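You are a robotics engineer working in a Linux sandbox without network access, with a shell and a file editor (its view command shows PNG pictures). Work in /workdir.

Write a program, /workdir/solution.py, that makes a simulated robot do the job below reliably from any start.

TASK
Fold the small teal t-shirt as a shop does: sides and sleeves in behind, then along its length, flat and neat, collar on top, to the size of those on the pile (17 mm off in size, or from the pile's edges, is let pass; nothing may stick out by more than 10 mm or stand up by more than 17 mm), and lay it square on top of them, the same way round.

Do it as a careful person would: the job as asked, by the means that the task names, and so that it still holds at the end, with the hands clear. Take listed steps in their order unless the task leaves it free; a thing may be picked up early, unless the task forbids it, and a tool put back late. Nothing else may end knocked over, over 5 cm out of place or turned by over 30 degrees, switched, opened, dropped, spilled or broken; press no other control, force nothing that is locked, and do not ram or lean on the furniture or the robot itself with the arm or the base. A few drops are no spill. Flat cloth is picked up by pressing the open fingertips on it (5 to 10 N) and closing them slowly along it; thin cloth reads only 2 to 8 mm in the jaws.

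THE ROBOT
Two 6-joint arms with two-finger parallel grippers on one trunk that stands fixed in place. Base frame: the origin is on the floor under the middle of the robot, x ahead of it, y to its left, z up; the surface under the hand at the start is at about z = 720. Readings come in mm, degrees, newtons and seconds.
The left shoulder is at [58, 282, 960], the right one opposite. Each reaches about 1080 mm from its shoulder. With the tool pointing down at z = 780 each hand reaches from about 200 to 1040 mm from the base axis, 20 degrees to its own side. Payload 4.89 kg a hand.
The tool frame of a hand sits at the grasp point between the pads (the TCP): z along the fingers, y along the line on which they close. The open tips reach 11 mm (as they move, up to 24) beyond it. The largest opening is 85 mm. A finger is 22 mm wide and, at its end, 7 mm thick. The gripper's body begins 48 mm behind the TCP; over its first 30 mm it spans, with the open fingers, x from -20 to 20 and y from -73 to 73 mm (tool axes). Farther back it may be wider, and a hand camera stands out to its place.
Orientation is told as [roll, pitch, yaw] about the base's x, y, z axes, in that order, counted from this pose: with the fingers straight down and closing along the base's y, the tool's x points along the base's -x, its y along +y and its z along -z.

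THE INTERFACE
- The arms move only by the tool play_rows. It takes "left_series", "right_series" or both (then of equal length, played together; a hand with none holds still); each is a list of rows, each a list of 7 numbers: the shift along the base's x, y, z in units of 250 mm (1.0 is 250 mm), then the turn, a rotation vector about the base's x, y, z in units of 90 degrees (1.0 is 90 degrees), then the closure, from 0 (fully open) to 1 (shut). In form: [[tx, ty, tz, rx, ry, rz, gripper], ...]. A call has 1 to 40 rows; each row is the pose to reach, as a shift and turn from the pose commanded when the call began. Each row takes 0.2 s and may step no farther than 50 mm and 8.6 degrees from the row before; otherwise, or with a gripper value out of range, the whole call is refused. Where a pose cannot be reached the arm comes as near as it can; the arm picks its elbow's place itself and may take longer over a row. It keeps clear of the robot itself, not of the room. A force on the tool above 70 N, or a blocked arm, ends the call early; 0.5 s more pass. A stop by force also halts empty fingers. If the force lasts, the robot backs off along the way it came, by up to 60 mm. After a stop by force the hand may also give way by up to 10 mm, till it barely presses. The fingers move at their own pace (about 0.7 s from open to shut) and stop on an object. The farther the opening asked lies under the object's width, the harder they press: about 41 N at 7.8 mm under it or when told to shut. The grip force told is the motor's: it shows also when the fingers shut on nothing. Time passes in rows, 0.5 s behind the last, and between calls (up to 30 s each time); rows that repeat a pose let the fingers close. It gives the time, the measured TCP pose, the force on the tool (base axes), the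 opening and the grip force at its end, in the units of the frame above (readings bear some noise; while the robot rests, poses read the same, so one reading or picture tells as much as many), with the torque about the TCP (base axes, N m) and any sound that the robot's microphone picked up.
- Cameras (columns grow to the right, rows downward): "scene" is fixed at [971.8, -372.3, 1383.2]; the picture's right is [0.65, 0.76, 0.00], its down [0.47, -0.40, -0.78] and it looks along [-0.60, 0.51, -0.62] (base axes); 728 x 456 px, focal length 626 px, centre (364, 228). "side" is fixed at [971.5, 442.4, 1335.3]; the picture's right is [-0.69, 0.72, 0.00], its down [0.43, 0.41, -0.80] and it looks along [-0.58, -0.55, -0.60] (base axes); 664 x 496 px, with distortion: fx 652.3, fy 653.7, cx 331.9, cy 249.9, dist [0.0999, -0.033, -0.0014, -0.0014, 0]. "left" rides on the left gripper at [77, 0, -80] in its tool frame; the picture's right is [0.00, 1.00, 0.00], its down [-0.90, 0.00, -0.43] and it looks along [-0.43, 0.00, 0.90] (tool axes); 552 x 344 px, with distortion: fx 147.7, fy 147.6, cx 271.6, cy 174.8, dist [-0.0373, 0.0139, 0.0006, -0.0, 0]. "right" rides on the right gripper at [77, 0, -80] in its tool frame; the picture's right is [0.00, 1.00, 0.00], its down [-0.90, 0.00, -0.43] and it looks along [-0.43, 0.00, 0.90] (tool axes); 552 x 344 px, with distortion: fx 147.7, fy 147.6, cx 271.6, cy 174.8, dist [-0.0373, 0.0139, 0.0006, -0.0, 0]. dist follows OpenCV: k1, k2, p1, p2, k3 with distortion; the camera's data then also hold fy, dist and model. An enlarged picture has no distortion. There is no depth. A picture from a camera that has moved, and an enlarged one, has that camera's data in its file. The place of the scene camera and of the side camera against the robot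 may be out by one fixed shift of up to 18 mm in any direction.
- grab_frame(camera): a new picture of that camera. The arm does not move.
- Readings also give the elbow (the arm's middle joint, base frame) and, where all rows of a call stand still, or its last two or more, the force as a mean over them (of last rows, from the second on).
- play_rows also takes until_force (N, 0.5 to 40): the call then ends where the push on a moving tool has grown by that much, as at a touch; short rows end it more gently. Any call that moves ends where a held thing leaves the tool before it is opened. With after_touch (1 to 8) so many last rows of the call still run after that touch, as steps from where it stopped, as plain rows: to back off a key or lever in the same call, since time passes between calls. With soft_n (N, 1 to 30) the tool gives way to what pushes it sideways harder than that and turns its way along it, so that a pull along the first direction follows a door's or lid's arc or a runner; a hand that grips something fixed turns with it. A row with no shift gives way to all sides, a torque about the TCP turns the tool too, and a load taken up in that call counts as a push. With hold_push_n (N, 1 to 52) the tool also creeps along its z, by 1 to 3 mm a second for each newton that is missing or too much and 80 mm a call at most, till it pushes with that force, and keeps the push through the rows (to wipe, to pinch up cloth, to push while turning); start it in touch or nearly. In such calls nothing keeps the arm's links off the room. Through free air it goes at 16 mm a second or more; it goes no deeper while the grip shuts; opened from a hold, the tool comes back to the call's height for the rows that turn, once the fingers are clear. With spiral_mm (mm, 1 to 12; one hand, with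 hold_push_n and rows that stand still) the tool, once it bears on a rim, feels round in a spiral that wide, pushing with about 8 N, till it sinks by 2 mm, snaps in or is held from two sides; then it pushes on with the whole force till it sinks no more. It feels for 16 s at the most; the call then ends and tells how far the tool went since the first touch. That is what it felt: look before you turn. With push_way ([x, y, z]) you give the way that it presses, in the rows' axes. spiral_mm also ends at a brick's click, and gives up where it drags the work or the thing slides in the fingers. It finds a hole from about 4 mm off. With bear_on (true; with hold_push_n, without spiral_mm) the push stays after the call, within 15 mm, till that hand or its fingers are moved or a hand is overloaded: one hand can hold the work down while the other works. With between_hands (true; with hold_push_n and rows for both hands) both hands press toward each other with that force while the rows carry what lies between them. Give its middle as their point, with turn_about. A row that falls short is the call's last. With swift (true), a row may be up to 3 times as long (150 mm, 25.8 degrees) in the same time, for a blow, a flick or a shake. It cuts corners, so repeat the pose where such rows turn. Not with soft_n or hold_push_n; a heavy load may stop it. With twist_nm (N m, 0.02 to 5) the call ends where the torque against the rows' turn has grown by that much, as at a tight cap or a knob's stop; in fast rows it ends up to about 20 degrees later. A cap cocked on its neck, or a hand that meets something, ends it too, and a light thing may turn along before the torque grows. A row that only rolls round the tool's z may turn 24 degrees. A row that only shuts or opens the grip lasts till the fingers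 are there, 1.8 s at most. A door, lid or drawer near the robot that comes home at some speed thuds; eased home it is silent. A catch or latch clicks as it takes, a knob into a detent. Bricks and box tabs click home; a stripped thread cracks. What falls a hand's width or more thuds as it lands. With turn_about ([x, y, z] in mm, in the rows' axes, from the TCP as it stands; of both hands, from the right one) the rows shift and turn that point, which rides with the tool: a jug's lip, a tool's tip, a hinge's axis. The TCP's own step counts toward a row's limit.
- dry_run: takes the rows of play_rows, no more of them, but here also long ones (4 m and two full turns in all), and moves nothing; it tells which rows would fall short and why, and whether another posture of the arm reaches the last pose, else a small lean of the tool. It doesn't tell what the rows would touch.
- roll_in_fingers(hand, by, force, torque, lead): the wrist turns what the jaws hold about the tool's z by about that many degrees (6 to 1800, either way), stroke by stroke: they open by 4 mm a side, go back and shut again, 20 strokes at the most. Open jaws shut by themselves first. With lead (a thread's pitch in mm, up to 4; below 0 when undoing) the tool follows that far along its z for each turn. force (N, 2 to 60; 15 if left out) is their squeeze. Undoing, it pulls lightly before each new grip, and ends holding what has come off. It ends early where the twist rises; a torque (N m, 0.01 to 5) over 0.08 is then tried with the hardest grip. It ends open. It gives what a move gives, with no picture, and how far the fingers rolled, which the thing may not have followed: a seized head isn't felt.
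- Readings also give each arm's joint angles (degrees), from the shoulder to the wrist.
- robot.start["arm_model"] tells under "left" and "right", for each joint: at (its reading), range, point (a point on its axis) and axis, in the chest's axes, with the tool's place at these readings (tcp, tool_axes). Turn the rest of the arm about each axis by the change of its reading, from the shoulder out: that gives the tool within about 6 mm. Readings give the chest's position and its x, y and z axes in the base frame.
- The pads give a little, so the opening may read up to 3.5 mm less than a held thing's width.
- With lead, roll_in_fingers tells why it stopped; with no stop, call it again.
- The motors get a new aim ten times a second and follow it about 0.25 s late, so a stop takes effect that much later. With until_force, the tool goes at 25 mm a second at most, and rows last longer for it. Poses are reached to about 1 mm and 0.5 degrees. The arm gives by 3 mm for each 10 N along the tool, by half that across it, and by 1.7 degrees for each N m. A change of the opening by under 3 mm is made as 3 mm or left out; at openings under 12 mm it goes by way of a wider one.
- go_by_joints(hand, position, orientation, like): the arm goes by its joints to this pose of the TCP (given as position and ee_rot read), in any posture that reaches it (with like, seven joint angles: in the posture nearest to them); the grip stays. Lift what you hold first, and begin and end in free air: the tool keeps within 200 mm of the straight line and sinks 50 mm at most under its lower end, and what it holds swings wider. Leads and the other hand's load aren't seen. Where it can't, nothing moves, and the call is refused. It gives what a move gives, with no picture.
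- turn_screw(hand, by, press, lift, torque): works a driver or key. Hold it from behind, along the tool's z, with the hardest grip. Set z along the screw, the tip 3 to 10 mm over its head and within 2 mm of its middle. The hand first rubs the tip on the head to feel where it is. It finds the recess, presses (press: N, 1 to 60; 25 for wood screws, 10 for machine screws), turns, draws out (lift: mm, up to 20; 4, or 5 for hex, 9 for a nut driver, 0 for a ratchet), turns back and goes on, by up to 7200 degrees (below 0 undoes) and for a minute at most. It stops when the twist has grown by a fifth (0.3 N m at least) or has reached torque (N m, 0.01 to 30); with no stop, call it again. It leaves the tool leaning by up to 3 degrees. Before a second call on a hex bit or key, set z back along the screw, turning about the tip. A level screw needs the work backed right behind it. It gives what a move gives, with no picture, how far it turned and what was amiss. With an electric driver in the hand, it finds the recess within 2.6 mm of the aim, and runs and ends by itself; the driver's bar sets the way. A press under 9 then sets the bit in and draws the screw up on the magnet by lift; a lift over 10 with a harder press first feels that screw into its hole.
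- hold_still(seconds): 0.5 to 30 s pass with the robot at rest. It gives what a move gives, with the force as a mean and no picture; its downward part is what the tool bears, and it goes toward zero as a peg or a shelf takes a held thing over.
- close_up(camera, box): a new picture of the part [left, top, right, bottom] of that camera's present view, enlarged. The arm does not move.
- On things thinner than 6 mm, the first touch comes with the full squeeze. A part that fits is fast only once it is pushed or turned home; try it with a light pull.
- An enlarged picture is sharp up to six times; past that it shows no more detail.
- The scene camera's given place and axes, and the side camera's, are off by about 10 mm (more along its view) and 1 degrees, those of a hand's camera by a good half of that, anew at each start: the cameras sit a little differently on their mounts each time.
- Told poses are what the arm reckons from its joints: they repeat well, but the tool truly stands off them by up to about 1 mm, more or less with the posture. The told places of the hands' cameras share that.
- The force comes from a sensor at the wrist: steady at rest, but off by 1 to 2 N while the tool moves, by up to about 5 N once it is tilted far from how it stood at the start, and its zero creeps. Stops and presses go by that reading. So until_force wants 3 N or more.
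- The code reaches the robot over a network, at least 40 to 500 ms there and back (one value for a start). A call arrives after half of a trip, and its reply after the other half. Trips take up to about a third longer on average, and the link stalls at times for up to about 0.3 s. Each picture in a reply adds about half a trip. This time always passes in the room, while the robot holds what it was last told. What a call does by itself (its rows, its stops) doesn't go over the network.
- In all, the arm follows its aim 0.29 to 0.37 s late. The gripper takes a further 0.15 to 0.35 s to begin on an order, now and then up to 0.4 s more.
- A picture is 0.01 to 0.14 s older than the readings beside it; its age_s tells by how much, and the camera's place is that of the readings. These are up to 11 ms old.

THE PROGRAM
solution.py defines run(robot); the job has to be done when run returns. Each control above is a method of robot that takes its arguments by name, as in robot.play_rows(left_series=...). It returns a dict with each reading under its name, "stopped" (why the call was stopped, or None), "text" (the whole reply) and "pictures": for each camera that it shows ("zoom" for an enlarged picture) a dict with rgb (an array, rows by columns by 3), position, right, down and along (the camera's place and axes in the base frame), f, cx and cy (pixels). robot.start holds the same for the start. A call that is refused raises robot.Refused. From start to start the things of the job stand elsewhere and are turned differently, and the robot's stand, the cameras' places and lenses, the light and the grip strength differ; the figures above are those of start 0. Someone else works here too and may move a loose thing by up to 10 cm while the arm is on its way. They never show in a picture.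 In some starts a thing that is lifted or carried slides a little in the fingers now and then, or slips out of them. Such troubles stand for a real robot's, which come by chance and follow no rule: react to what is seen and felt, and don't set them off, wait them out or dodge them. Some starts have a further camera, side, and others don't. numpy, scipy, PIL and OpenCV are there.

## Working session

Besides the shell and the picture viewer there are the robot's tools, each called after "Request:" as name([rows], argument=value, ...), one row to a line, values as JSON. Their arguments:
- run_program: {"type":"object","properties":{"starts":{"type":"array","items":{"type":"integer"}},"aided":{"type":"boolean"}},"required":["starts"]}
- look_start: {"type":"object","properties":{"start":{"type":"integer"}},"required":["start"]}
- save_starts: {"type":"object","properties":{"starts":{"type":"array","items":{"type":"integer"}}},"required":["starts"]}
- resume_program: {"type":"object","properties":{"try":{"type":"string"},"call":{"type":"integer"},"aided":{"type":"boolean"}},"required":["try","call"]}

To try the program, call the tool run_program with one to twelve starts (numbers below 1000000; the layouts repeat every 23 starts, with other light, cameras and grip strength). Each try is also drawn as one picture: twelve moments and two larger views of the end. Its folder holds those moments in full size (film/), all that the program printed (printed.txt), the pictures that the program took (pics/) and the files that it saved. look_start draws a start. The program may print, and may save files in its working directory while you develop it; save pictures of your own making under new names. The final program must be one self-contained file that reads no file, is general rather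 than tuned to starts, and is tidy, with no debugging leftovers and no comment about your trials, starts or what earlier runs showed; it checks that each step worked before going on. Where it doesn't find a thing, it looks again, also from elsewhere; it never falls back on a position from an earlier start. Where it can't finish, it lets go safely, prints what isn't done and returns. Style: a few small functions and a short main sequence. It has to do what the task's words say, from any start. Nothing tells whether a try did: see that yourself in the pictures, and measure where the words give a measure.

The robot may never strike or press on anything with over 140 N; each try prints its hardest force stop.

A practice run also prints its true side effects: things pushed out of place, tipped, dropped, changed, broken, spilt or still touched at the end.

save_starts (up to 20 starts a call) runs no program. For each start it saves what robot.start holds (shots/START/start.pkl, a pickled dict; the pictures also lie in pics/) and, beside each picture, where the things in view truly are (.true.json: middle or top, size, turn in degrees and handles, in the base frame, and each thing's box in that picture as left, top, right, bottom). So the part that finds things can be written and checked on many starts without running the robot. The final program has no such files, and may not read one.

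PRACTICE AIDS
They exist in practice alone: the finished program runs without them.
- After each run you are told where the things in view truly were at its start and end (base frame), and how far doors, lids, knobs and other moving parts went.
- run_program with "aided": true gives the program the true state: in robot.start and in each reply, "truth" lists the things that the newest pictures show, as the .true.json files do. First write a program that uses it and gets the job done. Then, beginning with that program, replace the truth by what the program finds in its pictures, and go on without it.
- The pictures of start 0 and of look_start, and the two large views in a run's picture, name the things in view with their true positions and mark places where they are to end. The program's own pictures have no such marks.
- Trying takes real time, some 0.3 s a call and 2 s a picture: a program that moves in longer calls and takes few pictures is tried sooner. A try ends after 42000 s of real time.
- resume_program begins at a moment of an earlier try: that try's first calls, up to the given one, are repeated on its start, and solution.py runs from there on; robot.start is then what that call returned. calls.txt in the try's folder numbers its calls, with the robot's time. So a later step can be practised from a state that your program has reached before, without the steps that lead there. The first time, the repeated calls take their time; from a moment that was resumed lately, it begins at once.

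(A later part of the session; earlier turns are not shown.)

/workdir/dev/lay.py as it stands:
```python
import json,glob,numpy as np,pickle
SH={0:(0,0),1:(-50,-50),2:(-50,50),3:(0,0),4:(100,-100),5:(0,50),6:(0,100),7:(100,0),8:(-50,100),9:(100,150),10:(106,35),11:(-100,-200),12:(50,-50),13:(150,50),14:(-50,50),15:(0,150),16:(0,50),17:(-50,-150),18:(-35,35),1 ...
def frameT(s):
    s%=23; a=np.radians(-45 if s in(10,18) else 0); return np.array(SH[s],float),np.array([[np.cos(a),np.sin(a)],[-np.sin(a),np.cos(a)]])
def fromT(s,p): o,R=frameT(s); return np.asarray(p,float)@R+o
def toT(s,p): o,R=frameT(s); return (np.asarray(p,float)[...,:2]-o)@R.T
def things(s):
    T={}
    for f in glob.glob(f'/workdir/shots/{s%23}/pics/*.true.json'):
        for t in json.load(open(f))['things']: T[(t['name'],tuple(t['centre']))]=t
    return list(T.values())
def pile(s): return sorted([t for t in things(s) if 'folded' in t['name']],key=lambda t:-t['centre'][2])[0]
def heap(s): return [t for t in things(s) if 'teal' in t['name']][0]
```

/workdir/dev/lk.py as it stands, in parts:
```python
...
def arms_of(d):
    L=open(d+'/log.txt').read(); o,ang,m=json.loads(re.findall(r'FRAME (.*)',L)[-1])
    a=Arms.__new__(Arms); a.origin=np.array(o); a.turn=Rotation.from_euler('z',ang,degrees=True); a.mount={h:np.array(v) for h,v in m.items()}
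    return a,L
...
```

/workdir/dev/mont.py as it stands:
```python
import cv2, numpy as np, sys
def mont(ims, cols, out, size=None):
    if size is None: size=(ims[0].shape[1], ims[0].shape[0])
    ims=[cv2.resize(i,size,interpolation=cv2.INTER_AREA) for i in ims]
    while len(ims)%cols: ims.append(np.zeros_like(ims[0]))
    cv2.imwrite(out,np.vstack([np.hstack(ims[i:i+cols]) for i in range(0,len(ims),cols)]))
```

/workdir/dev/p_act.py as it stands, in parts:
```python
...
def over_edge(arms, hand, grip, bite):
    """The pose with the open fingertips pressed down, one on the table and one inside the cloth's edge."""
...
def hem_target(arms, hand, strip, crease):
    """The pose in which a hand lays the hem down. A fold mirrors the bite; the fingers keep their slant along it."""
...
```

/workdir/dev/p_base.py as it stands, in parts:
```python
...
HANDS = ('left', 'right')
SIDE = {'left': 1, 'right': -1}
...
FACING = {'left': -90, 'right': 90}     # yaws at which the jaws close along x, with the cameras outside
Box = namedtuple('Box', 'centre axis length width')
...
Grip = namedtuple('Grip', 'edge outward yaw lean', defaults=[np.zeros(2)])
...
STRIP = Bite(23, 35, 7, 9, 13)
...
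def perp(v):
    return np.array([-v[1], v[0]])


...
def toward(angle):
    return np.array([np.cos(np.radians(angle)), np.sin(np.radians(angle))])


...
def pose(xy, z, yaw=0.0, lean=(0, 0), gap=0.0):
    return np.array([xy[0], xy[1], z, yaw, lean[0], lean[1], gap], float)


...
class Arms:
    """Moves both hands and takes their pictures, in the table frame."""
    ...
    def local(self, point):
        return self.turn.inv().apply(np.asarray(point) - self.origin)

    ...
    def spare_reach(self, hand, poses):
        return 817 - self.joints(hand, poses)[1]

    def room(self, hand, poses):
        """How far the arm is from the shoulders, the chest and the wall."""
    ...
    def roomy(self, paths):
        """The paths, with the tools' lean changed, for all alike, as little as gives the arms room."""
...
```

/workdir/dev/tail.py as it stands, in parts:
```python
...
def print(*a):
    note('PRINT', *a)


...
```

View /workdir/dev/v2.png

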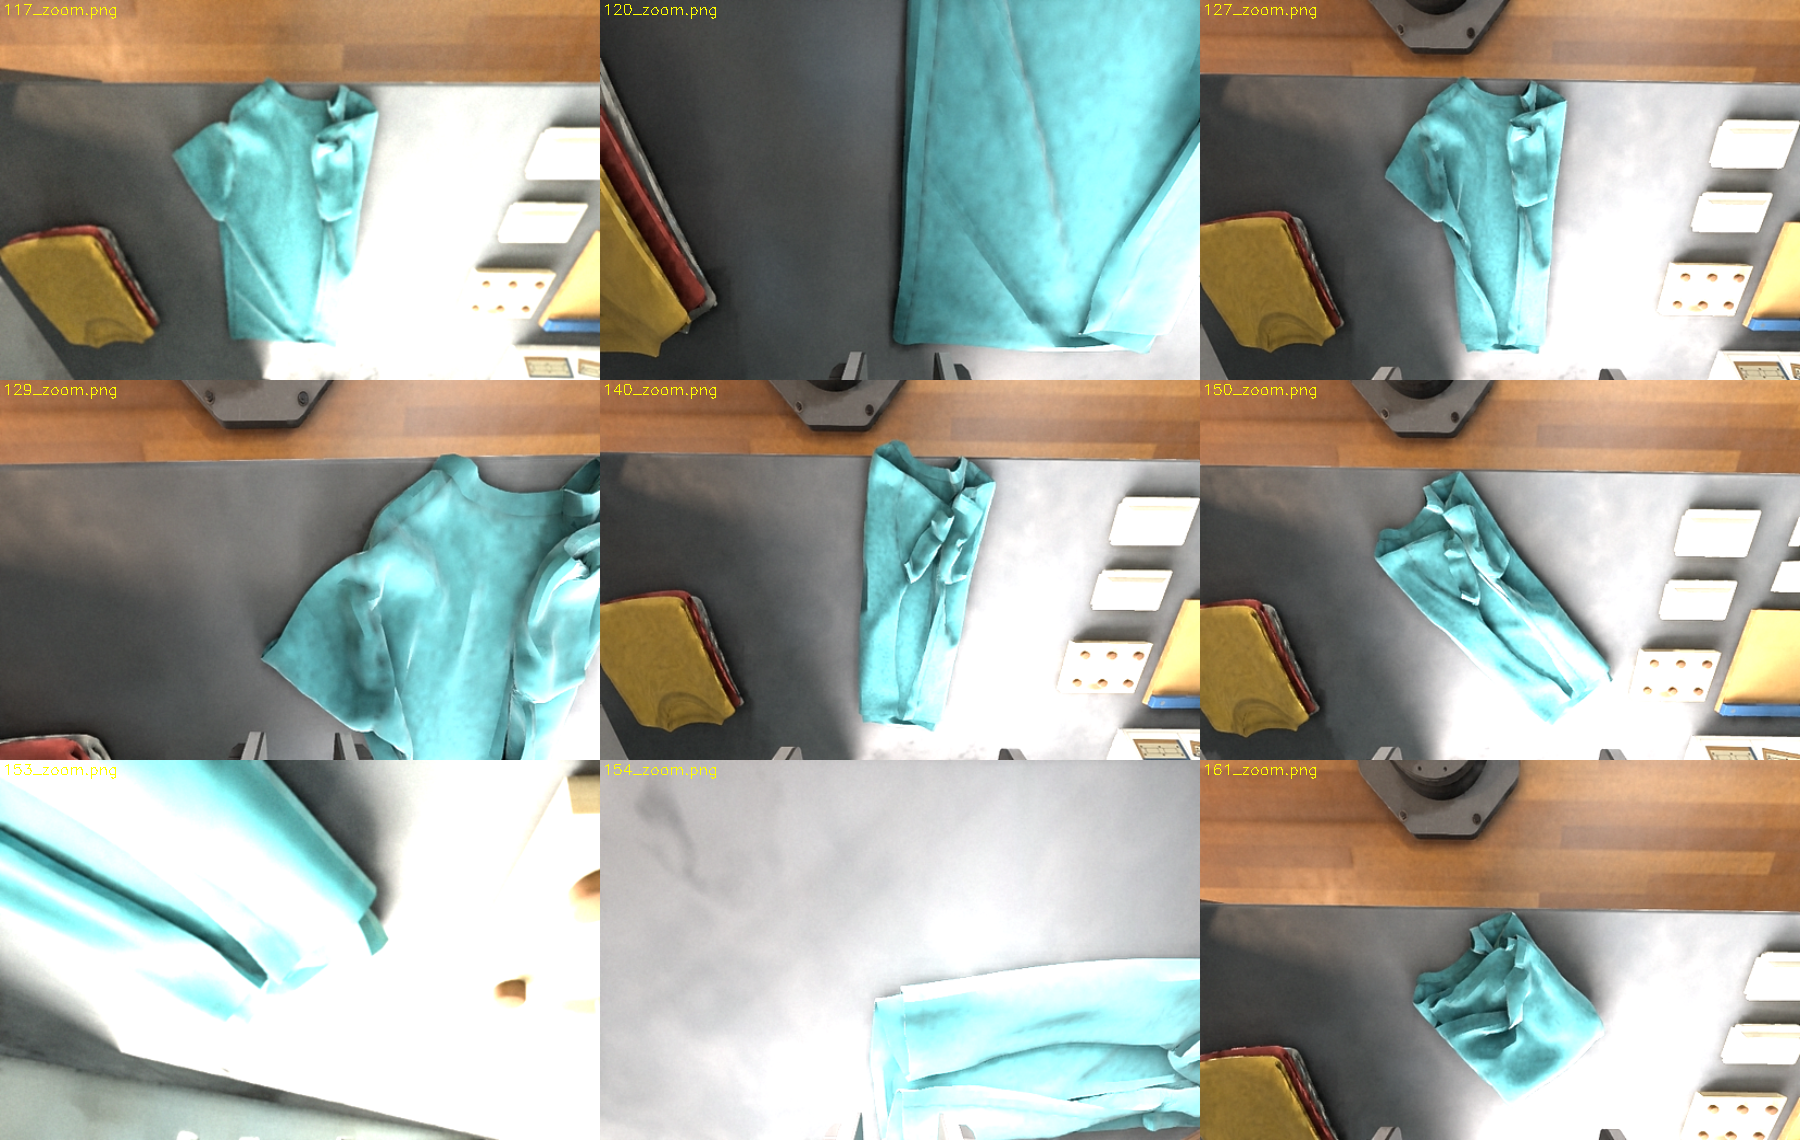

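```bash
cd /workdir/dev; for d in ../runs/03[1-8]_start*; do s=${d##*start}; l=$((s%23)); if [ $l = 10 -o $l = 18 ] && [ -f $d/log.txt ]; then echo "== $d L$l $(cat $d/printed.txt | head -2 | tr '\n' ' ')"; grep -E "swing_round l|fold_length.*(pinch|turn_over) l\[|= packet" $d/log.txt | cut -c1-190 | tail -5; fi; done; cat mock2.py | head -80
```

```text
== ../runs/032_start1022 L10 
== ../runs/032_start1045 L10 
   = packet Box(centre=array([116.5,  -6. ]), axis=array([1., 0.]), length=np.float64(229.0), width=np.float64(176.0)) Box(centre=array([ 293.85836836, -401.5891022 ]), axis=array([0.9868640
== ../runs/032_start1076 L18 
114 [3018s t=225.8] fold>strip_in_reach>strip_in_reach>swing_round l[105 -54 6 45 1 0] F[0.2 0.6 3.3] w47.2 r[326 164 2 45 1 0] F[0.2 -0.5 4.6] w47.6  
115 [3043s t=227.9] fold>strip_in_reach>strip_in_reach>swing_round l[-36 -4 124 45 0 0] F[0.1 -0.7 -0.2] w46.8 r[242 39 120 45 1 0] F[0.1 0.5 0.2] w47.6  
122 [3121s t=241.9] fold>fold_length>fold_length>pinch l[308 219 17 -46 10 -21] F[0.7 -1.9 -0.3] w3.2 r[379 148 16 133 -12 2] F[-0.9 0.6 -0.4] w4.0  
123 [3234s t=246.7] fold_length>fold_length>turn_over l[38 -44 27 -46 8 -7] F[0.8 -1.7 0.6] w3.2 r[108 -119 26 134 -5 7] F[1.0 1.0 0.5] w4.0  
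   = packet Box(centre=array([120.76812325, -34.258662  ]), axis=array([0.71968586, 0.69429984]), length=np.float64(215.37196801369214), width=np.float64(173.2175604664114)) Box(centre=array
== ../runs/032_start1099 L18 
   = packet Box(centre=array([102.67772525,  -0.35562007]), axis=array([ 0.99883148, -0.04832884]), length=np.float64(224.43322081028577), width=np.float64(168.28966651347633)) Box(centre=ar
== ../runs/032_start999 L10 
121 [3152s t=282.3] fold>strip_in_reach>strip_in_reach>swing_round l[106 -53 4 45 0 0] F[0.6 1.1 3.3] w48.0 r[327 164 3 44 0 0] F[-2.1 -0.8 3.9] w47.5  
122 [3182s t=284.4] fold>strip_in_reach>strip_in_reach>swing_round l[-41 -21 122 45 0 0] F[0.4 -0.4 -0.1] w47.5 r[237 43 121 44 0 0] F[0.5 0.1 -1.0] w47.2  
129 [3248s t=301.6] fold>fold_length>fold_length>pinch l[307 224 16 -13 44 -21] F[-2.0 -1.0 0.5] w3.5 r[372 156 15 136 -11 1] F[0.1 0.1 -0.9] w3.2  
130 [3334s t=305.8] fold_length>fold_length>turn_over l[37 -54 26 -55 28 14] F[-0.6 -2.1 0.0] w3.5 r[107 -127 25 136 15 26] F[0.1 0.9 0.2] w3.5  
   = packet Box(centre=array([122.35856146, -36.83789669]), axis=array([0.68913703, 0.72463105]), length=np.float64(221.39776215172387), width=np.float64(184.5539319630673)) Box(centre=array
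== ../runs/033_start1114 L10 
122 [2562s t=257.7] fold>strip_in_reach>strip_in_reach>swing_round l[105 -53 4 44 0 0] F[-0.4 0.6 4.8] w47.6 r[327 163 2 44 0 0] F[-0.4 -1.1 4.6] w47.2  
123 [2579s t=259.7] fold>strip_in_reach>strip_in_reach>swing_round l[-42 -20 122 44 0 0] F[-0.8 -0.5 0.5] w47.2 r[237 43 120 45 0 0] F[0.5 0.2 -0.2] w46.8  
130 [2637s t=274.5] fold>fold_length>pinch l[318 229 16 -1 47 -14] F[2.1 -1.1 1.4] w3.6 r[379 145 15 134 -11 1] F[-0.2 1.6 -0.2] w3.6  
131 [2723s t=279.1] fold>fold_length>turn_over l[34 -44 26 -64 29 14] F[2.4 -3.6 1.6] w3.6 r[114 -120 25 134 16 28] F[-0.5 1.6 1.4] w3.2  
   = packet Box(centre=array([122.44420571, -35.07429647]), axis=array([0.72198837, 0.6919052 ]), length=np.float64(214.05584367267514), width=np.float64(178.8870714015097)) Box(centre=array
== ../runs/033_start1122 L18 
118 [2518s t=235.7] fold>strip_in_reach>strip_in_reach>swing_round l[105 -54 4 45 0 0] F[0.0 1.8 3.8] w47.7 r[325 165 2 45 0 0] F[-0.5 -1.1 2.2] w47.7  
119 [2532s t=237.7] fold>strip_in_reach>strip_in_reach>swing_round l[-36 -4 123 45 0 0] F[0.4 0.5 0.2] w47.1 r[242 40 120 45 0 0] F[0.0 -0.1 0.5] w47.7  
126 [2594s t=252.3] fold>fold_length>pinch l[312 219 16 -47 12 -23] F[-0.1 1.4 0.1] w2.9 r[382 150 16 133 -11 2] F[-0.1 -0.4 -0.3] w2.9  
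127 [2696s t=257.9] fold>fold_length>turn_over l[30 -45 26 -47 17 -16] F[-0.3 0.9 0.3] w2.9 r[95 -125 26 133 5 -3] F[-0.1 0.5 -0.2] w2.9  
   = packet Box(centre=array([118.70551759, -33.41104657]), axis=array([0.73294979, 0.68028274]), length=np.float64(213.96437136607585), width=np.float64(166.35630992789206)) Box(centre=arra
== ../runs/033_start1137 L10 
122 [2533s t=256.8] fold>strip_in_reach>strip_in_reach>swing_round l[106 -54 5 45 0 0] F[-0.3 0.8 3.1] w47.3 r[324 166 2 45 0 0] F[-0.5 -0.6 3.2] w47.3  
123 [2550s t=258.9] fold>strip_in_reach>strip_in_reach>swing_round l[-41 -22 124 45 0 0] F[0.6 -0.3 0.2] w46.8 r[235 45 121 45 0 0] F[0.0 0.3 0.2] w47.3  
130 [2603s t=273.0] fold>fold_length>pinch l[318 232 17 14 47 -4] F[-0.7 -0.7 -1.0] w3.6 r[378 153 17 134 -11 2] F[-0.2 -0.5 -0.6] w3.1  
131 [2706s t=279.3] fold>fold_length>turn_over l[40 -45 27 -70 28 15] F[0.2 -0.8 0.5] w3.6 r[108 -123 26 134 16 28] F[1.1 1.4 2.4] w2.9  
   = packet Box(centre=array([127.17209466, -33.48396113]), axis=array([0.72101301, 0.69292153]), length=np.float64(220.29445555555026), width=np.float64(181.65395411839336)) Box(centre=arra
== ../runs/033_start1145 L18 
114 [2485s t=230.4] fold>strip_in_reach>strip_in_reach>swing_round l[106 -54 5 45 0 0] F[-0.2 1.3 4.1] w47.5 r[326 164 1 45 0 0] F[0.2 -1.8 3.6] w47.5  
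115 [2502s t=232.3] fold>strip_in_reach>strip_in_reach>swing_round l[-35 -3 123 45 0 0] F[0.2 0.0 -0.1] w47.2 r[241 40 119 45 0 0] F[0.2 -0.4 0.1] w47.5  
122 [2554s t=246.6] fold>fold_length>pinch l[312 220 16 -46 11 -21] F[0.0 -0.1 1.2] w3.2 r[386 150 16 135 -11 2] F[0.3 -0.2 -0.6] w3.2  
123 [2652s t=251.9] fold>fold_length>turn_over l[42 -45 27 -45 10 -9] F[0.6 -0.4 0.5] w3.2 r[112 -122 25 135 -2 4] F[0.6 -0.3 -0.1] w3.2  
   = packet Box(centre=array([128.23602851, -32.77733404]), axis=array([0.71093925, 0.70325342]), length=np.float64(215.52069104667763), width=np.float64(170.31198587637212)) Box(centre=arra
== ../runs/033_start1160 L10 
== ../runs/034_start1183 L10 
120 [3119s t=272.9] fold>strip_in_reach>strip_in_reach>swing_round l[105 -52 5 44 0 0] F[-0.6 0.8 3.6] w47.2 r[326 164 3 44 0 0] F[0.0 -1.1 3.6] w47.2  
121 [3145s t=275.0] fold>strip_in_reach>strip_in_reach>swing_round l[-42 -19 123 45 0 0] F[-0.5 0.3 0.4] w47.2 r[236 44 121 44 0 0] F[0.1 0.2 0.4] w47.2  
128 [3239s t=291.6] fold>fold_length>pinch l[325 214 16 13 47 -4] F[-1.2 0.3 -0.3] w2.9 r[371 157 16 133 -12 2] F[0.6 0.5 -0.4] w3.2  
129 [3361s t=297.1] fold>fold_length>turn_over l[52 -47 26 -71 32 12] F[0.4 0.6 -0.2] w2.5 r[98 -112 26 133 19 25] F[-0.1 -0.2 1.0] w2.9  
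   = packet Box(centre=array([123.4317381 , -33.37005526]), axis=array([0.72701293, 0.68662377]), length=np.float64(216.95658363329227), width=np.float64(170.42475639962169)) Box(centre=arra
== ../runs/034_start1191 L18 
114 [2900s t=219.1] fold>strip_in_reach>strip_in_reach>swing_round l[105 -54 4 45 0 0] F[-0.4 1.2 2.3] w46.7 r[324 165 2 45 0 0] F[-0.6 -1.2 3.8] w48.1  
115 [2922s t=221.8] fold>strip_in_reach>strip_in_reach>swing_round l[-37 -8 123 45 0 0] F[0.4 -0.4 0.1] w46.7 r[244 39 120 45 0 0] F[-0.8 0.3 0.0] w47.7  
122 [2996s t=237.3] fold>fold_length>pinch l[307 218 16 -46 10 -21] F[0.2 -0.3 -0.7] w3.2 r[372 159 16 134 -11 2] F[-0.3 0.2 -0.4] w3.2  
123 [3109s t=242.5] fold>fold_length>turn_over l[42 -49 26 -46 16 -9] F[0.7 -1.2 -0.3] w3.2 r[102 -118 26 135 4 4] F[-0.5 1.3 0.0] w3.2  
   = packet Box(centre=array([123.42796332, -33.72732993]), axis=array([0.71452888, 0.69960594]), length=np.float64(214.29004212190955), width=np.float64(168.89449972151036)) Box(centre=arra
== ../runs/034_start1206 L10 
125 [2962s t=262.0] fold>strip_in_reach>strip_in_reach>swing_round l[105 -53 4 44 0 0] F[0.3 1.3 3.1] w47.2 r[327 163 2 45 0 0] F[0.0 -1.0 3.7] w47.6  
126 [2982s t=264.0] fold>strip_in_reach>strip_in_reach>swing_round l[-42 -20 123 44 0 0] F[0.6 -0.3 -0.5] w47.2 r[237 43 120 45 0 0] F[0.3 0.2 -0.3] w47.6  
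133 [3075s t=280.4] fold>fold_length>pinch l[320 213 16 14 46 -4] F[1.4 0.2 -0.6] w2.8 r[378 150 16 134 -11 1] F[0.3 0.9 -0.2] w1.6  
134 [3204s t=285.9] fold>fold_length>turn_over l[55 -40 27 -71 32 15] F[1.1 -0.2 -0.4] w2.8 r[106 -114 26 134 19 27] F[-0.2 1.5 1.2] w1.6  
   = packet Box(centre=array([126.22302507, -32.1514912 ]), axis=array([0.72160675, 0.69230318]), length=np.float64(218.0430839120098), width=np.float64(171.7863544306191)) Box(centre=array(
== ../runs/034_start1214 L18 
118 [3290s t=253.4] fold>strip_in_reach>strip_in_reach>swing_round l[106 -53 5 45 0 0] F[-0.2 0.8 -0.2] w47.2 r[326 164 1 45 1 0] F[0.3 -1.3 5.4] w47.5  
119 [3323s t=255.5] fold>strip_in_reach>strip_in_reach>swing_round l[-36 -3 125 45 0 0] F[-0.4 0.6 -0.8] w47.2 r[242 40 119 45 1 0] F[0.9 -0.1 -0.1] w47.2  
126 [3396s t=271.5] fold>fold_length>pinch l[313 207 16 -51 13 -27] F[0.1 0.6 -0.9] w2.4 r[375 155 15 129 -11 3] F[0.3 0.5 -0.5] w2.7  
127 [3500s t=276.8] fold>fold_length>turn_over l[50 -19 27 -52 18 -12] F[-0.5 1.1 -0.5] w1.9 r[89 -94 25 129 6 3] F[2.1 0.9 0.1] w2.7  
   = packet Box(centre=array([118.84186299, -17.12643739]), axis=array([0.78086855, 0.62469538]), length=np.float64(217.72674575687014), width=np.float64(162.85900368934153)) Box(centre=arra
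== ../runs/034_start1229 L10 
120 [3245s t=267.5] fold>strip_in_reach>strip_in_reach>swing_round l[105 -53 4 44 0 0] F[0.4 0.7 3.7] w47.6 r[327 163 2 44 0 0] F[0.5 -1.2 4.5] w47.2  
121 [3275s t=269.5] fold>strip_in_reach>strip_in_reach>swing_round l[-42 -20 122 44 0 0] F[0.2 -0.2 -0.8] w47.2 r[236 43 120 45 0 1] F[0.6 0.8 0.1] w46.8  
128 [3422s t=288.8] fold>fold_length>pinch l[329 221 17 13 47 -4] F[-0.7 -1.0 -2.1] w4.0 r[376 147 16 133 -11 2] F[-0.4 0.2 -0.1] w3.6  
129 [3534s t=294.3] fold>fold_length>turn_over l[40 -47 27 -71 32 11] F[-0.7 -1.5 -1.6] w3.6 r[102 -115 26 133 20 25] F[0.4 1.7 0.5] w3.6  
   = packet Box(centre=array([122.30254484, -33.16087846]), axis=array([0.73356419, 0.67962018]), length=np.float64(219.53005351488824), width=np.float64(153.58908682069296)) Box(centre=arra
== ../runs/035_start1237 L18 
== ../runs/035_start1252 L10 
== ../runs/035_start1260 L18 
== ../runs/035_start1275 L10 
== ../runs/038_start1298 L10 
122 [2556s t=260.7] fold>strip_in_reach>strip_in_reach>swing_round l[106 -52 6 45 0 0] F[-0.6 2.2 3.6] w48.1 r[326 164 2 44 0 0] F[0.0 0.0 4.4] w47.3  
123 [2580s t=262.7] fold>strip_in_reach>strip_in_reach>swing_round l[-41 -20 124 45 0 0] F[0.1 0.7 -0.3] w47.6 r[236 43 120 44 0 0] F[0.6 0.1 0.5] w46.7  
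130 [2713s t=282.6] fold>fold_length>take_hem>pinch l[326 213 16 14 48 -8] F[2.5 1.3 -1.5] w2.9 r[362 165 16 133 -15 5] F[0.0 0.4 -0.1] w2.3  
131 [2819s t=287.7] fold>fold_length>turn_over l[63 -51 27 -83 32 -30] F[1.5 1.8 -0.4] w2.9 r[96 -101 26 138 6 34] F[1.2 0.7 0.2] w2.3  
   = packet Box(centre=array([128.6918484 , -27.09208049]), axis=array([0.72578671, 0.6879198 ]), length=np.float64(225.0239446221293), width=np.float64(164.76555619832106)) Box(centre=array
import sys,os,pickle,numpy as np,cv2,importlib.util
from scipy.spatial.transform import Rotation as Rot
import lay
os.chdir('/tmp')
class Refused(Exception): pass
SD={'left':1,'right':-1}
def links(hand,tcp,M):
    back=M[:,2]; s=SD[hand]; base=np.array([60,420*s,960.]); wrist=tcp+242*back; d=wrist-base
    a=np.arctan2(d[1],d[0])+s*np.arcsin(min(1,134/np.hypot(d[0],d[1])))
    f=np.array([np.cos(a),np.sin(a),0]); across=np.array([-np.sin(a),np.cos(a),0]); link=np.cross(across,back); link/=np.linalg.norm(link)
    w2=wrist-100*link; w1=w2+s*127*across; u,v=(w1-base)@f,w1[2]-960; D=np.hypot(u,v)
    b=np.arctan2(v,u)+np.arccos(np.clip((425**2+D*D-392**2)/(2*425*D),-1,1)); el=base+425*(np.cos(b)*f+[0,0,np.sin(b)]); inn=-s*across
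    j6=np.degrees(np.arctan2(-link@M[:,1],link@M[:,0]))
    return [(base+138*inn,el+138*inn),(el,el+160*inn),(el+7*inn,w1),(w1,w2+20*inn),(w2-20*link,wrist),(wrist+20*back,tcp+100*back),(tcp+100*back,tcp+20*back),(tcp+100*back,tcp+85*back-80*M[:,0])],817-D,j6,D
RAD=np.array([62,66,52,50,48,45,28,18])
def pts(L): t=np.linspace(0,1,10)[:,None]; return np.array([a+(b-a)*t for a,b in L])
class Mock:
    Refused=Refused
    def __init__(s,n):
        s.n=n; s.start=pickle.load(open(f'/workdir/shots/{n%23}/start.pkl','rb')); s.t=0; s.k=0; s.warn=[]
        s.p={h:np.array(s.start[h+'_position'],float) for h in SD}; s.R={h:Rot.from_euler('xyz',s.start[h+'_ee_rot'],degrees=True) for h in SD}; s.g={h:0 for h in SD}
    def rep(s,text=''):
        r={'t':s.t,'stopped':None,'text':text,'pictures':{'zoom':{}}}
        for h in s.p: r.update({h+'_position':s.p[h].tolist(),h+'_ee_rot':s.R[h].as_euler('xyz',degrees=True).tolist(),h+'_force':[0,0,5*(s.p[h][2]<760)],h+'_grip_width':round(max(3,85*(1-s.g[h])),1)})
        return r
    def go(s,S,dry,kw):
        p0=dict(s.p); R0=dict(s.R); p=dict(p0); R=dict(R0); n=len(next(iter(S.values()))); W={}
        assert n<=40 and all(len(v)==n for v in S.values())
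        def w(k,v,i): W[k]=min(W.get(k,(1e9,)),(round(v),i))
        for i in range(n if kw.get('until_force',99)>10 else min(n,5 if len(S)==2 else 11)):
            for h,v in S.items():
                q=p0[h]+np.array(v[i][:3])*250; Q=Rot.from_rotvec(np.array(v[i][3:6])*np.pi/2)*R0[h]
                if np.linalg.norm(q-p[h])>50 or np.degrees((Q*R[h].inv()).magnitude())>8.6 or not 0<=v[i][6]<=1: w('REFUSED',0,i)
                p[h],R[h]=q,Q
                if not dry: s.g[h]=v[i][6]
            L={h:links(h,p[h],R[h].as_matrix()) for h in SD}; P={h:pts(L[h][0]) for h in SD}
            for h in S:
                if L[h][1]<1: w('short '+h,L[h][1],i)
                if L[h][3]<125: w('short near '+h,L[h][3],i)
                if abs(L[h][2])>172: w('J6 '+h,-abs(L[h][2]),i)
                T=lay.toT(s.n,P[h]); c=np.where(T[...,0]>385-RAD[:,None],T[...,1]+560-RAD[:,None],1e3)
                if c.min()<20: w(f'wall {h} {c.min(1).argmin()}',c.min(),i)
                c=P[h][3:,:,0]-130-RAD[3:,None]+1e3*(np.abs(P[h][3:,:,1])>300)
                if c.min()<20: w('chest '+h,c.min(),i)
            for h in S:
                pl=lay.pile(s.n) if not hasattr(s,'pl') else s.pl; s.pl=pl; ya=np.radians(pl['yaw']+90); q=P[h][4:]-pl['centre']
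                q=np.abs(np.stack([q[...,0]*np.cos(ya)+q[...,1]*np.sin(ya),-q[...,0]*np.sin(ya)+q[...,1]*np.cos(ya),q[...,2]+21],-1))-(114,94,31)
                c=np.linalg.norm(np.maximum(q,0),axis=-1)-RAD[4:,None]; c[2]+=1e3*(np.abs(q[2,-1,:2]<25).all())
                if c.min()<15: w(f'pile {h} {4+c.min(1).argmin()}',c.min(),i)
            D=np.linalg.norm(P['left'][:,None,:,None]-P['right'][None,:,None,:],axis=4).min((2,3))-RAD[:,None]-RAD[None]
            if D.min()<18: w('arms%d%d'%np.unravel_index(D.argmin(),D.shape),D.min(),i)
        if not dry:
            s.p,s.R=p,R; s.t+=n*.2+.5
            if W:
                import inspect
                s.warn.append((s.k,'>'.join(f.function for f in inspect.stack()[3:8][::-1] if f.function not in('move','carry','run','_run','g','call','<lambda>','carried','laid','turned')),W))
        return W
    def play_rows(s,left_series=None,right_series=None,**kw):
        s.k+=1; s.go({h:v for h,v in(('left',left_series),('right',right_series)) if v},False,kw); return dict(s.rep(),stopped='force' if kw.get('until_force',99)<10 else None)
    def dry_run(s,left_series=None,right_series=None):
        s.k+=1; W=s.go({h:v for h,v in(('left',left_series),('right',right_series)) if v},True,{})
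        return s.rep('short' if any(k.startswith(('short','chest')) or k.startswith('arms') and v[0]<5 for k,v in W.items()) else '')
    def close_up(s,camera,box): s.k+=1; return s.rep()
    def grab_frame(s,camera): s.k+=1; return dict(s.rep(),pictures={camera:{}})
    def hold_still(s,seconds): s.k+=1; return s.rep()
OUT=np.array([(158,0),(158,250),(198,242),(243,325),(125,385),(50,425),(0,415)],float); OUT=np.vstack([OUT,(OUT*[-1,1])[::-1][1:]])
def fill(poly,res=2):
    lo=poly.min(0)-4; m=np.zeros(((np.ptp(poly,axis=0)+8)/res).astype(int)[::-1],np.uint8); cv2.fillPoly(m,[((poly-lo)/res).round().astype(np.int32)],1)
    return np.argwhere(m)[:,::-1]*res+lo
TPL=fill(OUT)
def setup(n):
    spec=importlib.util.spec_from_file_location('sol','/workdir/solution.py'); S=importlib.util.module_from_spec(spec); spec.loader.exec_module(S)
    m=Mock(n); hp=lay.heap(n); pl=lay.pile(n); st={'pts':fill(np.array(hp['corners'])[:,:2]),'lays':0}
    A=lambda:S._ARMS[0]
    loc=lambda p:A().local(np.c_[p,np.zeros(len(p))])[:,:2]
    glo=lambda p:(A().turn.apply(np.c_[p,np.zeros(len(p))])+A().origin)[:,:2]
    def shirt_points(arms,picture,z=6,centre=(250,0),half=(480,640),res=2):
        p=loc(st['pts']); p=p[(np.abs(p-centre)<half).all(1)]; return p if len(p)>50 else None
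    def find_edge(arms,pictures,heap):
        h=lay.toT(n,glo(heap[None])[0]); e=loc(np.array([lay.fromT(n,(430,h[1])),lay.fromT(n,(530,h[1]))])); return e[0],S.heading(e[1]-e[0])
```

```bash
cd /workdir/dev; sed -n 80,140p mock2.py; grep -m1 -n "FRAME" ../runs/038_start1298/log.txt | cut -c1-200; grep "FRAME" ../runs/038_start1298/log.txt | tail -1 | cut -c1-100; grep -E "= (left_bound|hem_place|survey|strip)" ../runs/038_start1298/log.txt | cut -c1-300; sed -n '/swing_round/,$p' ../runs/038_start1298/log.txt | grep -E "^[0-9]+ \[" | cut -c1-170 | head -32
```

```text
        h=lay.toT(n,glo(heap[None])[0]); e=loc(np.array([lay.fromT(n,(430,h[1])),lay.fromT(n,(530,h[1]))])); return e[0],S.heading(e[1]-e[0])
    def pile():
        c=loc(np.array([pl['centre'][:2],pl['centre'][:2]+S.toward(pl['yaw']+90)])); ax=c[1]-c[0]; return S.Box(c[0],ax*np.sign(ax[0]),229,189)
    S.shirt_points=shirt_points; S.shirt_in=lambda arms,P,z,**w:(shirt_points(arms,None,z,**w),len(P)>int(os.environ.get('CUT',0))); S.find_edge=find_edge; S.calibrate=lambda *a:None; S.pile_points=lambda *a:[pile().centre[None]]; S.pile_box=lambda *a:pile(); S.shows_print=lambda *a:False; S.lies_flat=lambda *a:True; S.lies_smooth=lambda *a:st['lays']>3 or not os.environ.get('RELAY'); S.check_result=lambda *a:None; S.hem_corners=lambda *a:None; S.open_hem=lambda points,outward:{h:S.extreme(points,outward+S.LEFT*SD[h]*.8) for h in SD}
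    S.pile_height=lambda *a:62
    S.table_end=lambda arms,*a:loc(np.array([lay.fromT(n,(600,-480))]))[0,1]
    S.left_bound=lambda arms,*a:loc(np.array([lay.fromT(n,(600,404))]))[0,1]
    def wrap(name,f):
        g0=getattr(S,name); setattr(S,name,lambda *a,**k:f(g0,*a,**k))
    def laid(f,arms,*a,**k):
        r=f(arms,*a,**k); st['lays']+=1; st['lane']=a[1][1]; x=arms.at['left'][0]
        st['pts']=glo(np.c_[x+10-TPL[:,1]*1.035,TPL[:,0]+a[1][1]] if abs(arms.at['left'][3]-arms.at['right'][3])<90 else np.c_[x-255+TPL[:,1]*.75,TPL[:,0]]); return r
    wrap('hang_and_lay',laid)
    def turned(f,arms,targets,*a,**k):
        h=list(targets)[0]; a0=np.mean([arms.at[h][:2] for h in targets],0); b=np.mean([t[:2] for t in targets.values()],0); r=f(arms,targets,*a,**k); p=loc(st['pts'])
        side=a[0]<100; sd=np.sign(a0[1]-st['lane'])
        nrm=np.array([0,sd]) if side else st.get('axis',np.array([1,0])); d=p@nrm-(86+sd*st['lane'] if side else (a0+b)@nrm/2)
        if side and a0[0]>250: d=d*(p[:,0]>a0[0]-60)
        st['pts']=glo(p-2*np.maximum(d,0)[:,None]*nrm); return r
    wrap('turn_over',turned)
    def swung(f,arms,strip,goal):
        p=loc(st['pts'])-strip.centre; st['pts']=glo(goal.centre+np.outer(p@strip.axis,goal.axis)+np.outer(p@S.perp(strip.axis),S.perp(goal.axis))); st['axis']=-goal.axis; return f(arms,strip,goal)
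    wrap('swing_round',swung)
    def drawn(f,arms,goal,yaw):
        f(arms,goal,yaw); p=loc(st['pts']); st['pts']=glo(p+(goal[0]+10-p[:,0].max(),0))
    wrap('lay_hem',drawn)
    def slid(f,arms,p,height,place):
        pl['centre']=np.r_[glo(place[None])[0],pl['centre'][2]]; m.pl=dict(pl,centre=[0,0,0]); r=f(arms,p,height,place); m.pl=pl; return r
    def pushed(f,arms,p,place):
        m.pl=dict(pl,centre=[0,0,0]); f(arms,p,place)
    wrap('push_pile',pushed); S.check_place=lambda *a:None
    wrap('slide_pile',slid)
    if os.environ.get('TUNE'): S.TUNE.update(eval(os.environ['TUNE']))
    return S,m,st,loc
if __name__=='__main__':
    for n in map(int,sys.argv[1:]):
        if os.path.exists('log.txt'): os.remove('log.txt')
        S,m,st,loc=setup(n); S.run(m); log=open('log.txt').read()
        print('==',n,'t %.0f calls %d'%(m.t,m.k),'origin',lay.toT(n,S._ARMS[0].origin).round(),'packet',np.ptp(loc(st['pts']),axis=0).round(),[l[5:] for l in log.split('\n') if 'hem_place' in l or '= handy' in l or '= hold' in l or 'PRINT' in l],log[log.index('Traceback'):][-250:].replace('\n',' ') if 'Traceback' in log else '')
        for w in m.warn: print('  ',*w)
2:FRAME [[0.0, 0.0, 720.0], 0.0, {"left": [0.0, 0.0, 0.0, 0.0, 0.0, 0.0], "right": [0.0, 0.0, 0.0, 0.0, 0.0, 0.0]}]
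FRAME [[487.8, -187.7, 720.0], -44.5, {"left": [6.06, 0.19, -3.34, 0.52, -0.21, -0.22], "right": [1.
   = survey (([275. , -48.7]), Box(centre=([ 292.2 , -401.94]), axis=([0.99, 0.16]), length=(226.96806768710712), width=(188.20890341642075)), (63.308577434255724))
   = hem_place (430, 0)
   = strip Box(centre=array([204.663,  44.915]), axis=array([-0.726, -0.688]), length=np.float64(438.37231971245444), width=np.float64(164.76555619832106))
118 [2374s t=252.6] fold>strip_in_reach>strip_in_reach>swing_round>approach l[84 -6 87 0 0 0] F[-0.5 1.0 0.2] w47.6 r[393 -9 83 0 0 0] F[0.1 0.4 0.8] w46.7  
119 [2392s t=254.4] strip_in_reach>strip_in_reach>swing_round>touch_down l[84 -5 8 0 0 0] F[-0.5 0.6 2.1] w47.6 r[393 -9 4 0 0 0] F[0.2 0.5 1.7] w46.7  
120 [2415s t=255.3] strip_in_reach>strip_in_reach>swing_round>touch_down l[84 -5 7 0 0 0] F[-0.7 0.2 3.0] w47.6 r[394 -9 2 0 0 0] F[-0.2 0.5 2.5] w46.7  
121 [2438s t=256.3] strip_in_reach>strip_in_reach>swing_round>touch_down l[84 -5 6 0 0 0] F[-1.0 0.5 4.4] w48.1 r[394 -9 2 0 0 0] F[0.3 0.5 4.2] w46.7  
122 [2556s t=260.7] fold>strip_in_reach>strip_in_reach>swing_round l[106 -52 6 45 0 0] F[-0.6 2.2 3.6] w48.1 r[326 164 2 44 0 0] F[0.0 0.0 4.4] w47.3  
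123 [2580s t=262.7] fold>strip_in_reach>strip_in_reach>swing_round l[-41 -20 124 45 0 0] F[0.1 0.7 -0.3] w47.6 r[236 43 120 44 0 0] F[0.6 0.1 0.5] w46.7  
124 [2584s t=267.9] strip_in_reach>strip_in_reach>look>view_from>approach l[250 386 301 0 32 8] F[1.2 1.2 -1.1] w83.2 r[204 45 385 0 0 0] F[0.0 0.2 -0.1] w85.3  
126 [2589s t=273.8] fold>fold_length>take_hem>pinch>approach l[334 220 110 14 48 -9] F[2.2 2.0 -0.7] w34.5 r[367 170 110 133 -15 5] F[0.1 -0.1 0.6] w34.8  
129 [2601s t=276.1] fold_length>take_hem>pinch>touch_down l[336 223 5 14 48 -8] F[3.1 1.8 6.2] w35.7 r[371 174 2 133 -14 5] F[0.2 1.4 6.2] w34.8  
130 [2713s t=282.6] fold>fold_length>take_hem>pinch l[326 213 16 14 48 -8] F[2.5 1.3 -1.5] w2.9 r[362 165 16 133 -15 5] F[0.0 0.4 -0.1] w2.3  
131 [2819s t=287.7] fold>fold_length>turn_over l[63 -51 27 -83 32 -30] F[1.5 1.8 -0.4] w2.9 r[96 -101 26 138 6 34] F[1.2 0.7 0.2] w2.3  
132 [2860s t=289.9] fold>fold_length>let_go l[38 -75 97 -83 29 -33] F[0.8 2.0 -0.3] w28.1 r[72 -125 96 138 3 31] F[1.0 0.1 -0.2] w28.4  
133 [2866s t=297.7] fold>fold_length>look>view_from>approach l[250 385 301 1 32 8] F[1.3 1.2 -0.8] w85.3 r[124 -30 299 0 0 0] F[0.6 -0.1 0.4] w85.3  
135 [2870s t=302.2] look_at_pile>view_from>approach l[250 385 301 1 32 8] F[1.6 1.5 -1.5] w85.3 r[291 -362 380 0 0 0] F[0.4 1.3 0.6] w85.3  
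137 [2886s t=313.3] __enter__>within_reach>slide_pile>approach l[250 385 301 1 32 8] F[1.3 1.5 -1.1] w85.3 r[291 -403 124 9 0 0] F[0.2 1.2 1.0] w85.3  
138 [2887s t=314.2] __enter__>within_reach>slide_pile r[291 -402 89 9 0 0] F[1.0 0.6 0.3] w85.3  
139 [2891s t=318.0] __enter__>within_reach>slide_pile r[292 -403 48 9 0 0] F[0.6 1.2 -0.2] w85.3 stopped in row 16 (right hand): the force on the tool change 
140 [2909s t=323.8] __enter__>within_reach>slide_pile r[171 -301 44 9 0 0] F[1.0 -3.1 8.2] w85.5  
141 [2912s t=324.9] __enter__>within_reach>slide_pile r[168 -300 101 9 0 0] F[0.7 0.0 0.2] w85.3  
142 [2916s t=328.8] slide_pile>look_at_pile>view_from>approach l[250 385 301 1 32 8] F[1.3 0.8 -0.8] w85.3 r[168 -258 377 0 0 0] F[0.2 0.3 0.2] w85.3  
144 [2922s t=335.1] stack>stack>lift_packet>pinch>approach l[160 85 110 -46 3 -16] F[-0.2 0.8 -0.1] w40.3 r[243 -3 105 134 -10 -3] F[0.3 0.1 0.2] w40.3  
145 [2950s t=336.9] stack>lift_packet>pinch>touch_down l[161 86 3 -46 3 -16] F[-0.4 0.9 5.1] w40.9 r[244 -3 2 134 -10 -3] F[-1.3 1.1 14.6] w42.0  
146 [3014s t=338.9] stack>stack>lift_packet>pinch l[160 86 16 -46 3 -17] F[0.2 0.5 -0.1] w7.2 r[243 -4 13 134 -10 -3] F[-0.4 0.9 1.6] w8.1  
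147 [3086s t=341.9] stack>stack>lift_packet l[109 38 324 -46 9 -10] F[-0.1 0.5 -0.5] w6.7 r[192 -52 320 134 -3 4] F[1.1 0.9 -0.7] w8.1  
148 [3225s t=348.9] stack>stack l[86 -243 85 -80 6 -13] F[0.4 -0.3 0.1] w6.1 r[104 -365 81 100 -2 5] F[2.4 0.8 0.6] w7.5  
151 [3294s t=351.4] stack>stack>let_go l[52 -248 92 -80 2 -16] F[-0.4 0.6 0.3] w26.1 r[71 -371 89 99 -5 2] F[0.3 0.8 0.2] w25.5  
152 [3324s t=352.6] stack>stack l[52 -199 162 -80 2 -16] F[-0.9 0.7 -0.4] w26.1 r[70 -371 158 99 -5 2] F[0.3 0.0 -0.4] w25.5  
153 [3331s t=359.6] pat>peek>view_from>approach l[251 386 301 1 32 8] F[1.5 1.3 -1.0] w85.3 r[168 -270 377 0 0 0] F[0.4 0.5 0.2] w85.3  
155 [3337s t=365.1] pat>pat>approach l[250 386 301 1 32 8] F[1.7 0.9 -1.0] w85.3 r[100 -337 115 100 0 0] F[0.1 0.6 0.8] w45.5  
156 [3435s t=370.1] pat>pat r[232 -314 108 100 0 0] F[0.4 1.0 0.6] w44.7  
157 [3440s t=373.7] pat>pat>approach l[250 386 301 1 33 8] F[1.5 0.9 -1.3] w85.3 r[92 -288 115 100 0 0] F[0.2 0.7 0.7] w44.7  
158 [3535s t=378.6] pat>pat r[224 -265 108 100 0 0] F[0.4 0.4 -0.7] w44.7  
```

```bash
cd /workdir/dev; cat > g10.py <<'E'
import sys
exec(open('p_base.py').read()); exec(open('p_act.py').read())
from lk import arms_of
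for d in ['038_start1298','034_start1214']:
    a0,L=arms_of('../runs/'+d); a=Arms.__new__(Arms); a.origin=a0.origin; a.turn=a0.turn; a.wall=np.array([-50,-2000])
    a.base={h:a.local([60,420*SIDE[h],960]) for h in HANDS}; print(d,{h:b.round() for h,b in a.base.items()})
    for th,over,ly in [(45,10,260),(45,40,260),(50,10,260),(55,10,260),(55,25,260),(60,10,260),(60,25,260),(65,10,260)]:
        f=toward(th); c=np.array([219*f[0]+85*f[1]-over, ly-219*f[1]-85*f[0]]); strip=Box(c,-f,439,170); a.at={}
        o='th %d over %d c %s'%(th,over,c.round())
        try:
            for h,s in SIDE.items():
                a.at[h]=over_edge(a,h,Grip(c+f*219+perp(f)*s*45,f,th+FACING[h],perp(strip.axis)*s*9),STRIP)+pose(-f*13,15); a.at[h][6]=0
                p=a.at[h]; o+=' | %s swing %3.0f lean %3.0f %3.0f'%(h[0],p[3]-th-FACING[h],p[4:6]@f,p[4:6]@perp(f))
        except OutOfReach: print(o,'out'); continue
        crease=c-f*(219.5-231); T={h:hem_target(a,h,strip,crease) for h in HANDS}
        R=a.roomy({h:np.linspace(a.at[h],T[h],201) for h in HANDS})
        for h in HANDS: p=R[h][-1]; q=T[h]; o+=' || %s %3.0f %3.0f -> %3.0f %3.0f room %3.0f reach %3.0f'%(h[0],q[4:6]@f,q[4:6]@perp(f),p[4:6]@f,p[4:6]@perp(f),a.room(h,p)[0],a.spare_reach(h,p)[0])
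        print(o)
E
python3 g10.py; for r in 031 032 033 034 035 036; do ls -d ../runs/${r}_start* | while read d; do s=${d##*start}; l=$((s%23)); if [ $l = 10 -o $l = 18 ]; then echo -n "$r:$s(L$l) "; fi; done; done; echo; python3 end.py 034 1183 1206 1229 1191 1214; python3 end.py 033 1114 1137 1122 1145
```

```text
038_start1298 {'left': array([-731.,  134.,  240.]), 'right': array([-142., -466.,  240.])}
th 45 over 10 c [205.  45.] | l swing  45 lean  22 -41 | r swing   0 lean  -7   9 || l  14 -49 ->  10 -45 room 182 reach 269 || r  35  10 ->  30  14 room   4 reach 643
th 45 over 40 c [175.  45.] | l swing  30 lean  10 -40 | r swing   0 lean  -7   9 || l  20 -47 ->   9 -45 room 160 reach 299 || r  35  10 ->  24  12 room   8 reach 639
th 50 over 10 c [196.  38.] | l swing  30 lean   9 -39 | r swing   0 lean  -7   9 || l  20 -46 ->  14 -43 room 140 reach 271 || r  35  10 ->  29  12 room   5 reach 642
th 55 over 10 c [185.  32.] | l swing   0 lean  -7 -42 | r swing   0 lean  -7   9 || l  29 -42 ->  23 -39 room  83 reach 262 || r  35  10 ->  29  13 room   4 reach 643
th 55 over 25 c [170.  32.] | l swing   0 lean  -7 -34 | r swing   0 lean  -7   9 || l  30 -36 ->  22 -35 room  75 reach 270 || r  35  10 ->  26  11 room  -0 reach 647
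th 60 over 10 c [173.  28.] | l swing   0 lean  -7 -26 | r swing   0 lean  -7   9 || l  33 -27 ->  27 -23 room  11 reach 215 || r  35  10 ->  29  13 room   7 reach 640
th 60 over 25 c [158.  28.] | l swing   0 lean  -7 -21 | r swing   0 lean  -7   9 || l  33 -22 ->  25 -20 room   9 reach 218 || r  35  10 ->  27  12 room   2 reach 645
th 65 over 10 c [160.  26.] | l swing   0 lean  -7 -14 | r swing   0 lean  -7   9 || l  34 -15 ->  22 -17 room   1 reach 185 || r  35  10 ->  23   7 room  27 reach 620
034_start1214 {'left': array([-637.,  211.,  240.]), 'right': array([ -43., -383.,  240.])}
th 45 over 10 c [205.  45.] | l swing   0 lean  -7 -26 | r swing   0 lean  -7   9 || l  32 -28 ->   1 -34 room  88 reach 316 || r  35  10 ->   3   3 room   1 reach 646
th 45 over 40 c [175.  45.] | l swing   0 lean  -7 -15 | r swing   0 lean  -7   9 || l  34 -16 ->   0 -24 room  68 reach 317 || r  35  10 ->   1   1 room   0 reach 647
th 50 over 10 c [196.  38.] | l swing   0 lean  -7 -14 | r swing   0 lean  -7   9 || l  34 -15 ->   0 -12 room  49 reach 238 || r  35  10 ->   1  13 room   2 reach 645
th 55 over 10 c [185.  32.] | l swing   0 lean  -7  -9 | r swing   0 lean  -7   9 || l  35 -10 ->   1  -4 room   7 reach 195 || r  35  10 ->   1  15 room   3 reach 644
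th 55 over 25 c [170.  32.] | l swing   0 lean  -7  -9 | r swing   0 lean  -7   9 || l  35 -10 ->  -1  -5 room  17 reach 215 || r  35  10 ->  -1  14 room   3 reach 644
th 60 over 10 c [173.  28.] | l swing   0 lean  -7  -9 | r swing   0 lean  -7   9 || l  35 -10 ->  -0  -9 room   5 reach 213 || r  35  10 ->  -0  10 room   6 reach 641
th 60 over 25 c [158.  28.] | l swing   0 lean  -7  -9 | r swing   0 lean  -7   9 || l  35 -10 ->  -2  -6 room   4 reach 214 || r  35  10 ->  -2  13 room   6 reach 641
th 65 over 10 c [160.  26.] | l swing   0 lean  -7  -9 | r swing   0 lean  -7   9 || l  35 -10 ->  -2 -17 room   5 reach 242 || r  35  10 ->  -2   3 room   1 reach 646
032:1022(L10) 032:1045(L10) 032:1076(L18) 032:1099(L18) 032:999(L10) 033:1114(L10) 033:1122(L18) 033:1137(L10) 033:1145(L18) 033:1160(L10) 034:1183(L10) 034:1191(L18) 034:1206(L10) 034:1214(L18) 034:1229(L10) 035:1237(L18) 035:1252(L10) 035:1260(L18) 035:1275(L10) 036:317(L18) 
s1183 size 231 x 201 | near   4 far  -2 left  10 right   2 | L [-4  0  4 10 10] R [-6 -6  0  2  2] shoulders 102 101 hem (172 -31)(126 -159) neck (169 -118) top 34
s1206 size 248 x 191 | near   4 far  14 left   4 right  -2 | L [4 6 6 4 2] R [-22 -12  -6  -2  -2] shoulders 119 111 hem (154 -38)(123 -146) neck (193 -121) top 32
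s1229 size 229 x 178 | near  -6 far   6 left   2 right -12 | L [-14 -10  -6  -2   2] R [-16 -14 -12 -12 -14] shoulders 110 114 hem (93 54)(97 -27) neck (104 5) top 35
s1191 size 219 x 190 | near -10 far   0 left  -0 right   2 | L [-14 -12  -6  -2   0] R [-6 -8 -2  0  4] shoulders 108 107 hem (98 14)(106 -42) neck (108 -5) top 29
s1214 size 229 x 193 | near  -4 far   4 left  -2 right   6 | L [-12  -6  -2  -2 -10] R [-10  -6  -4   0   6] shoulders 105 111 hem (85 23)(93 -42) neck (112 -14) top 34
s1114 size 227 x 197 | near -12 far  10 left  16 right  -8 | L [ 0  6 10 14 14] R [-12  -8  -8  -8  -8] shoulders 115 119 hem (108 97)(109 -31) neck (114 27) top 29
s1137 size 252 x 221 | near   2 far  20 left  20 right  12 | L [ 2 10 16 20 20] R [-56 -26 -12  -8  14] shoulders  95 102 hem (85 122)(59 -14) neck (80 24) top 40
s1122 size 218 x 181 | near   2 far -12 left  -6 right  -2 | L [-14 -10 -12  -6  -4] R [-12  -8  -6  -2  -4] shoulders  92  91 hem (84 32)(72 -27) neck (97 2) top 34
s1145 size 221 x 190 | near  -8 far  -0 left  -2 right   2 | L [-4 -4  0 -2 -4] R [-6 -4  2  4  2] shoulders 101 104 hem (82 35)(80 -49) neck (104 -11) top 29ls: cannot access '../runs/031_start*': No such file or directory
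```

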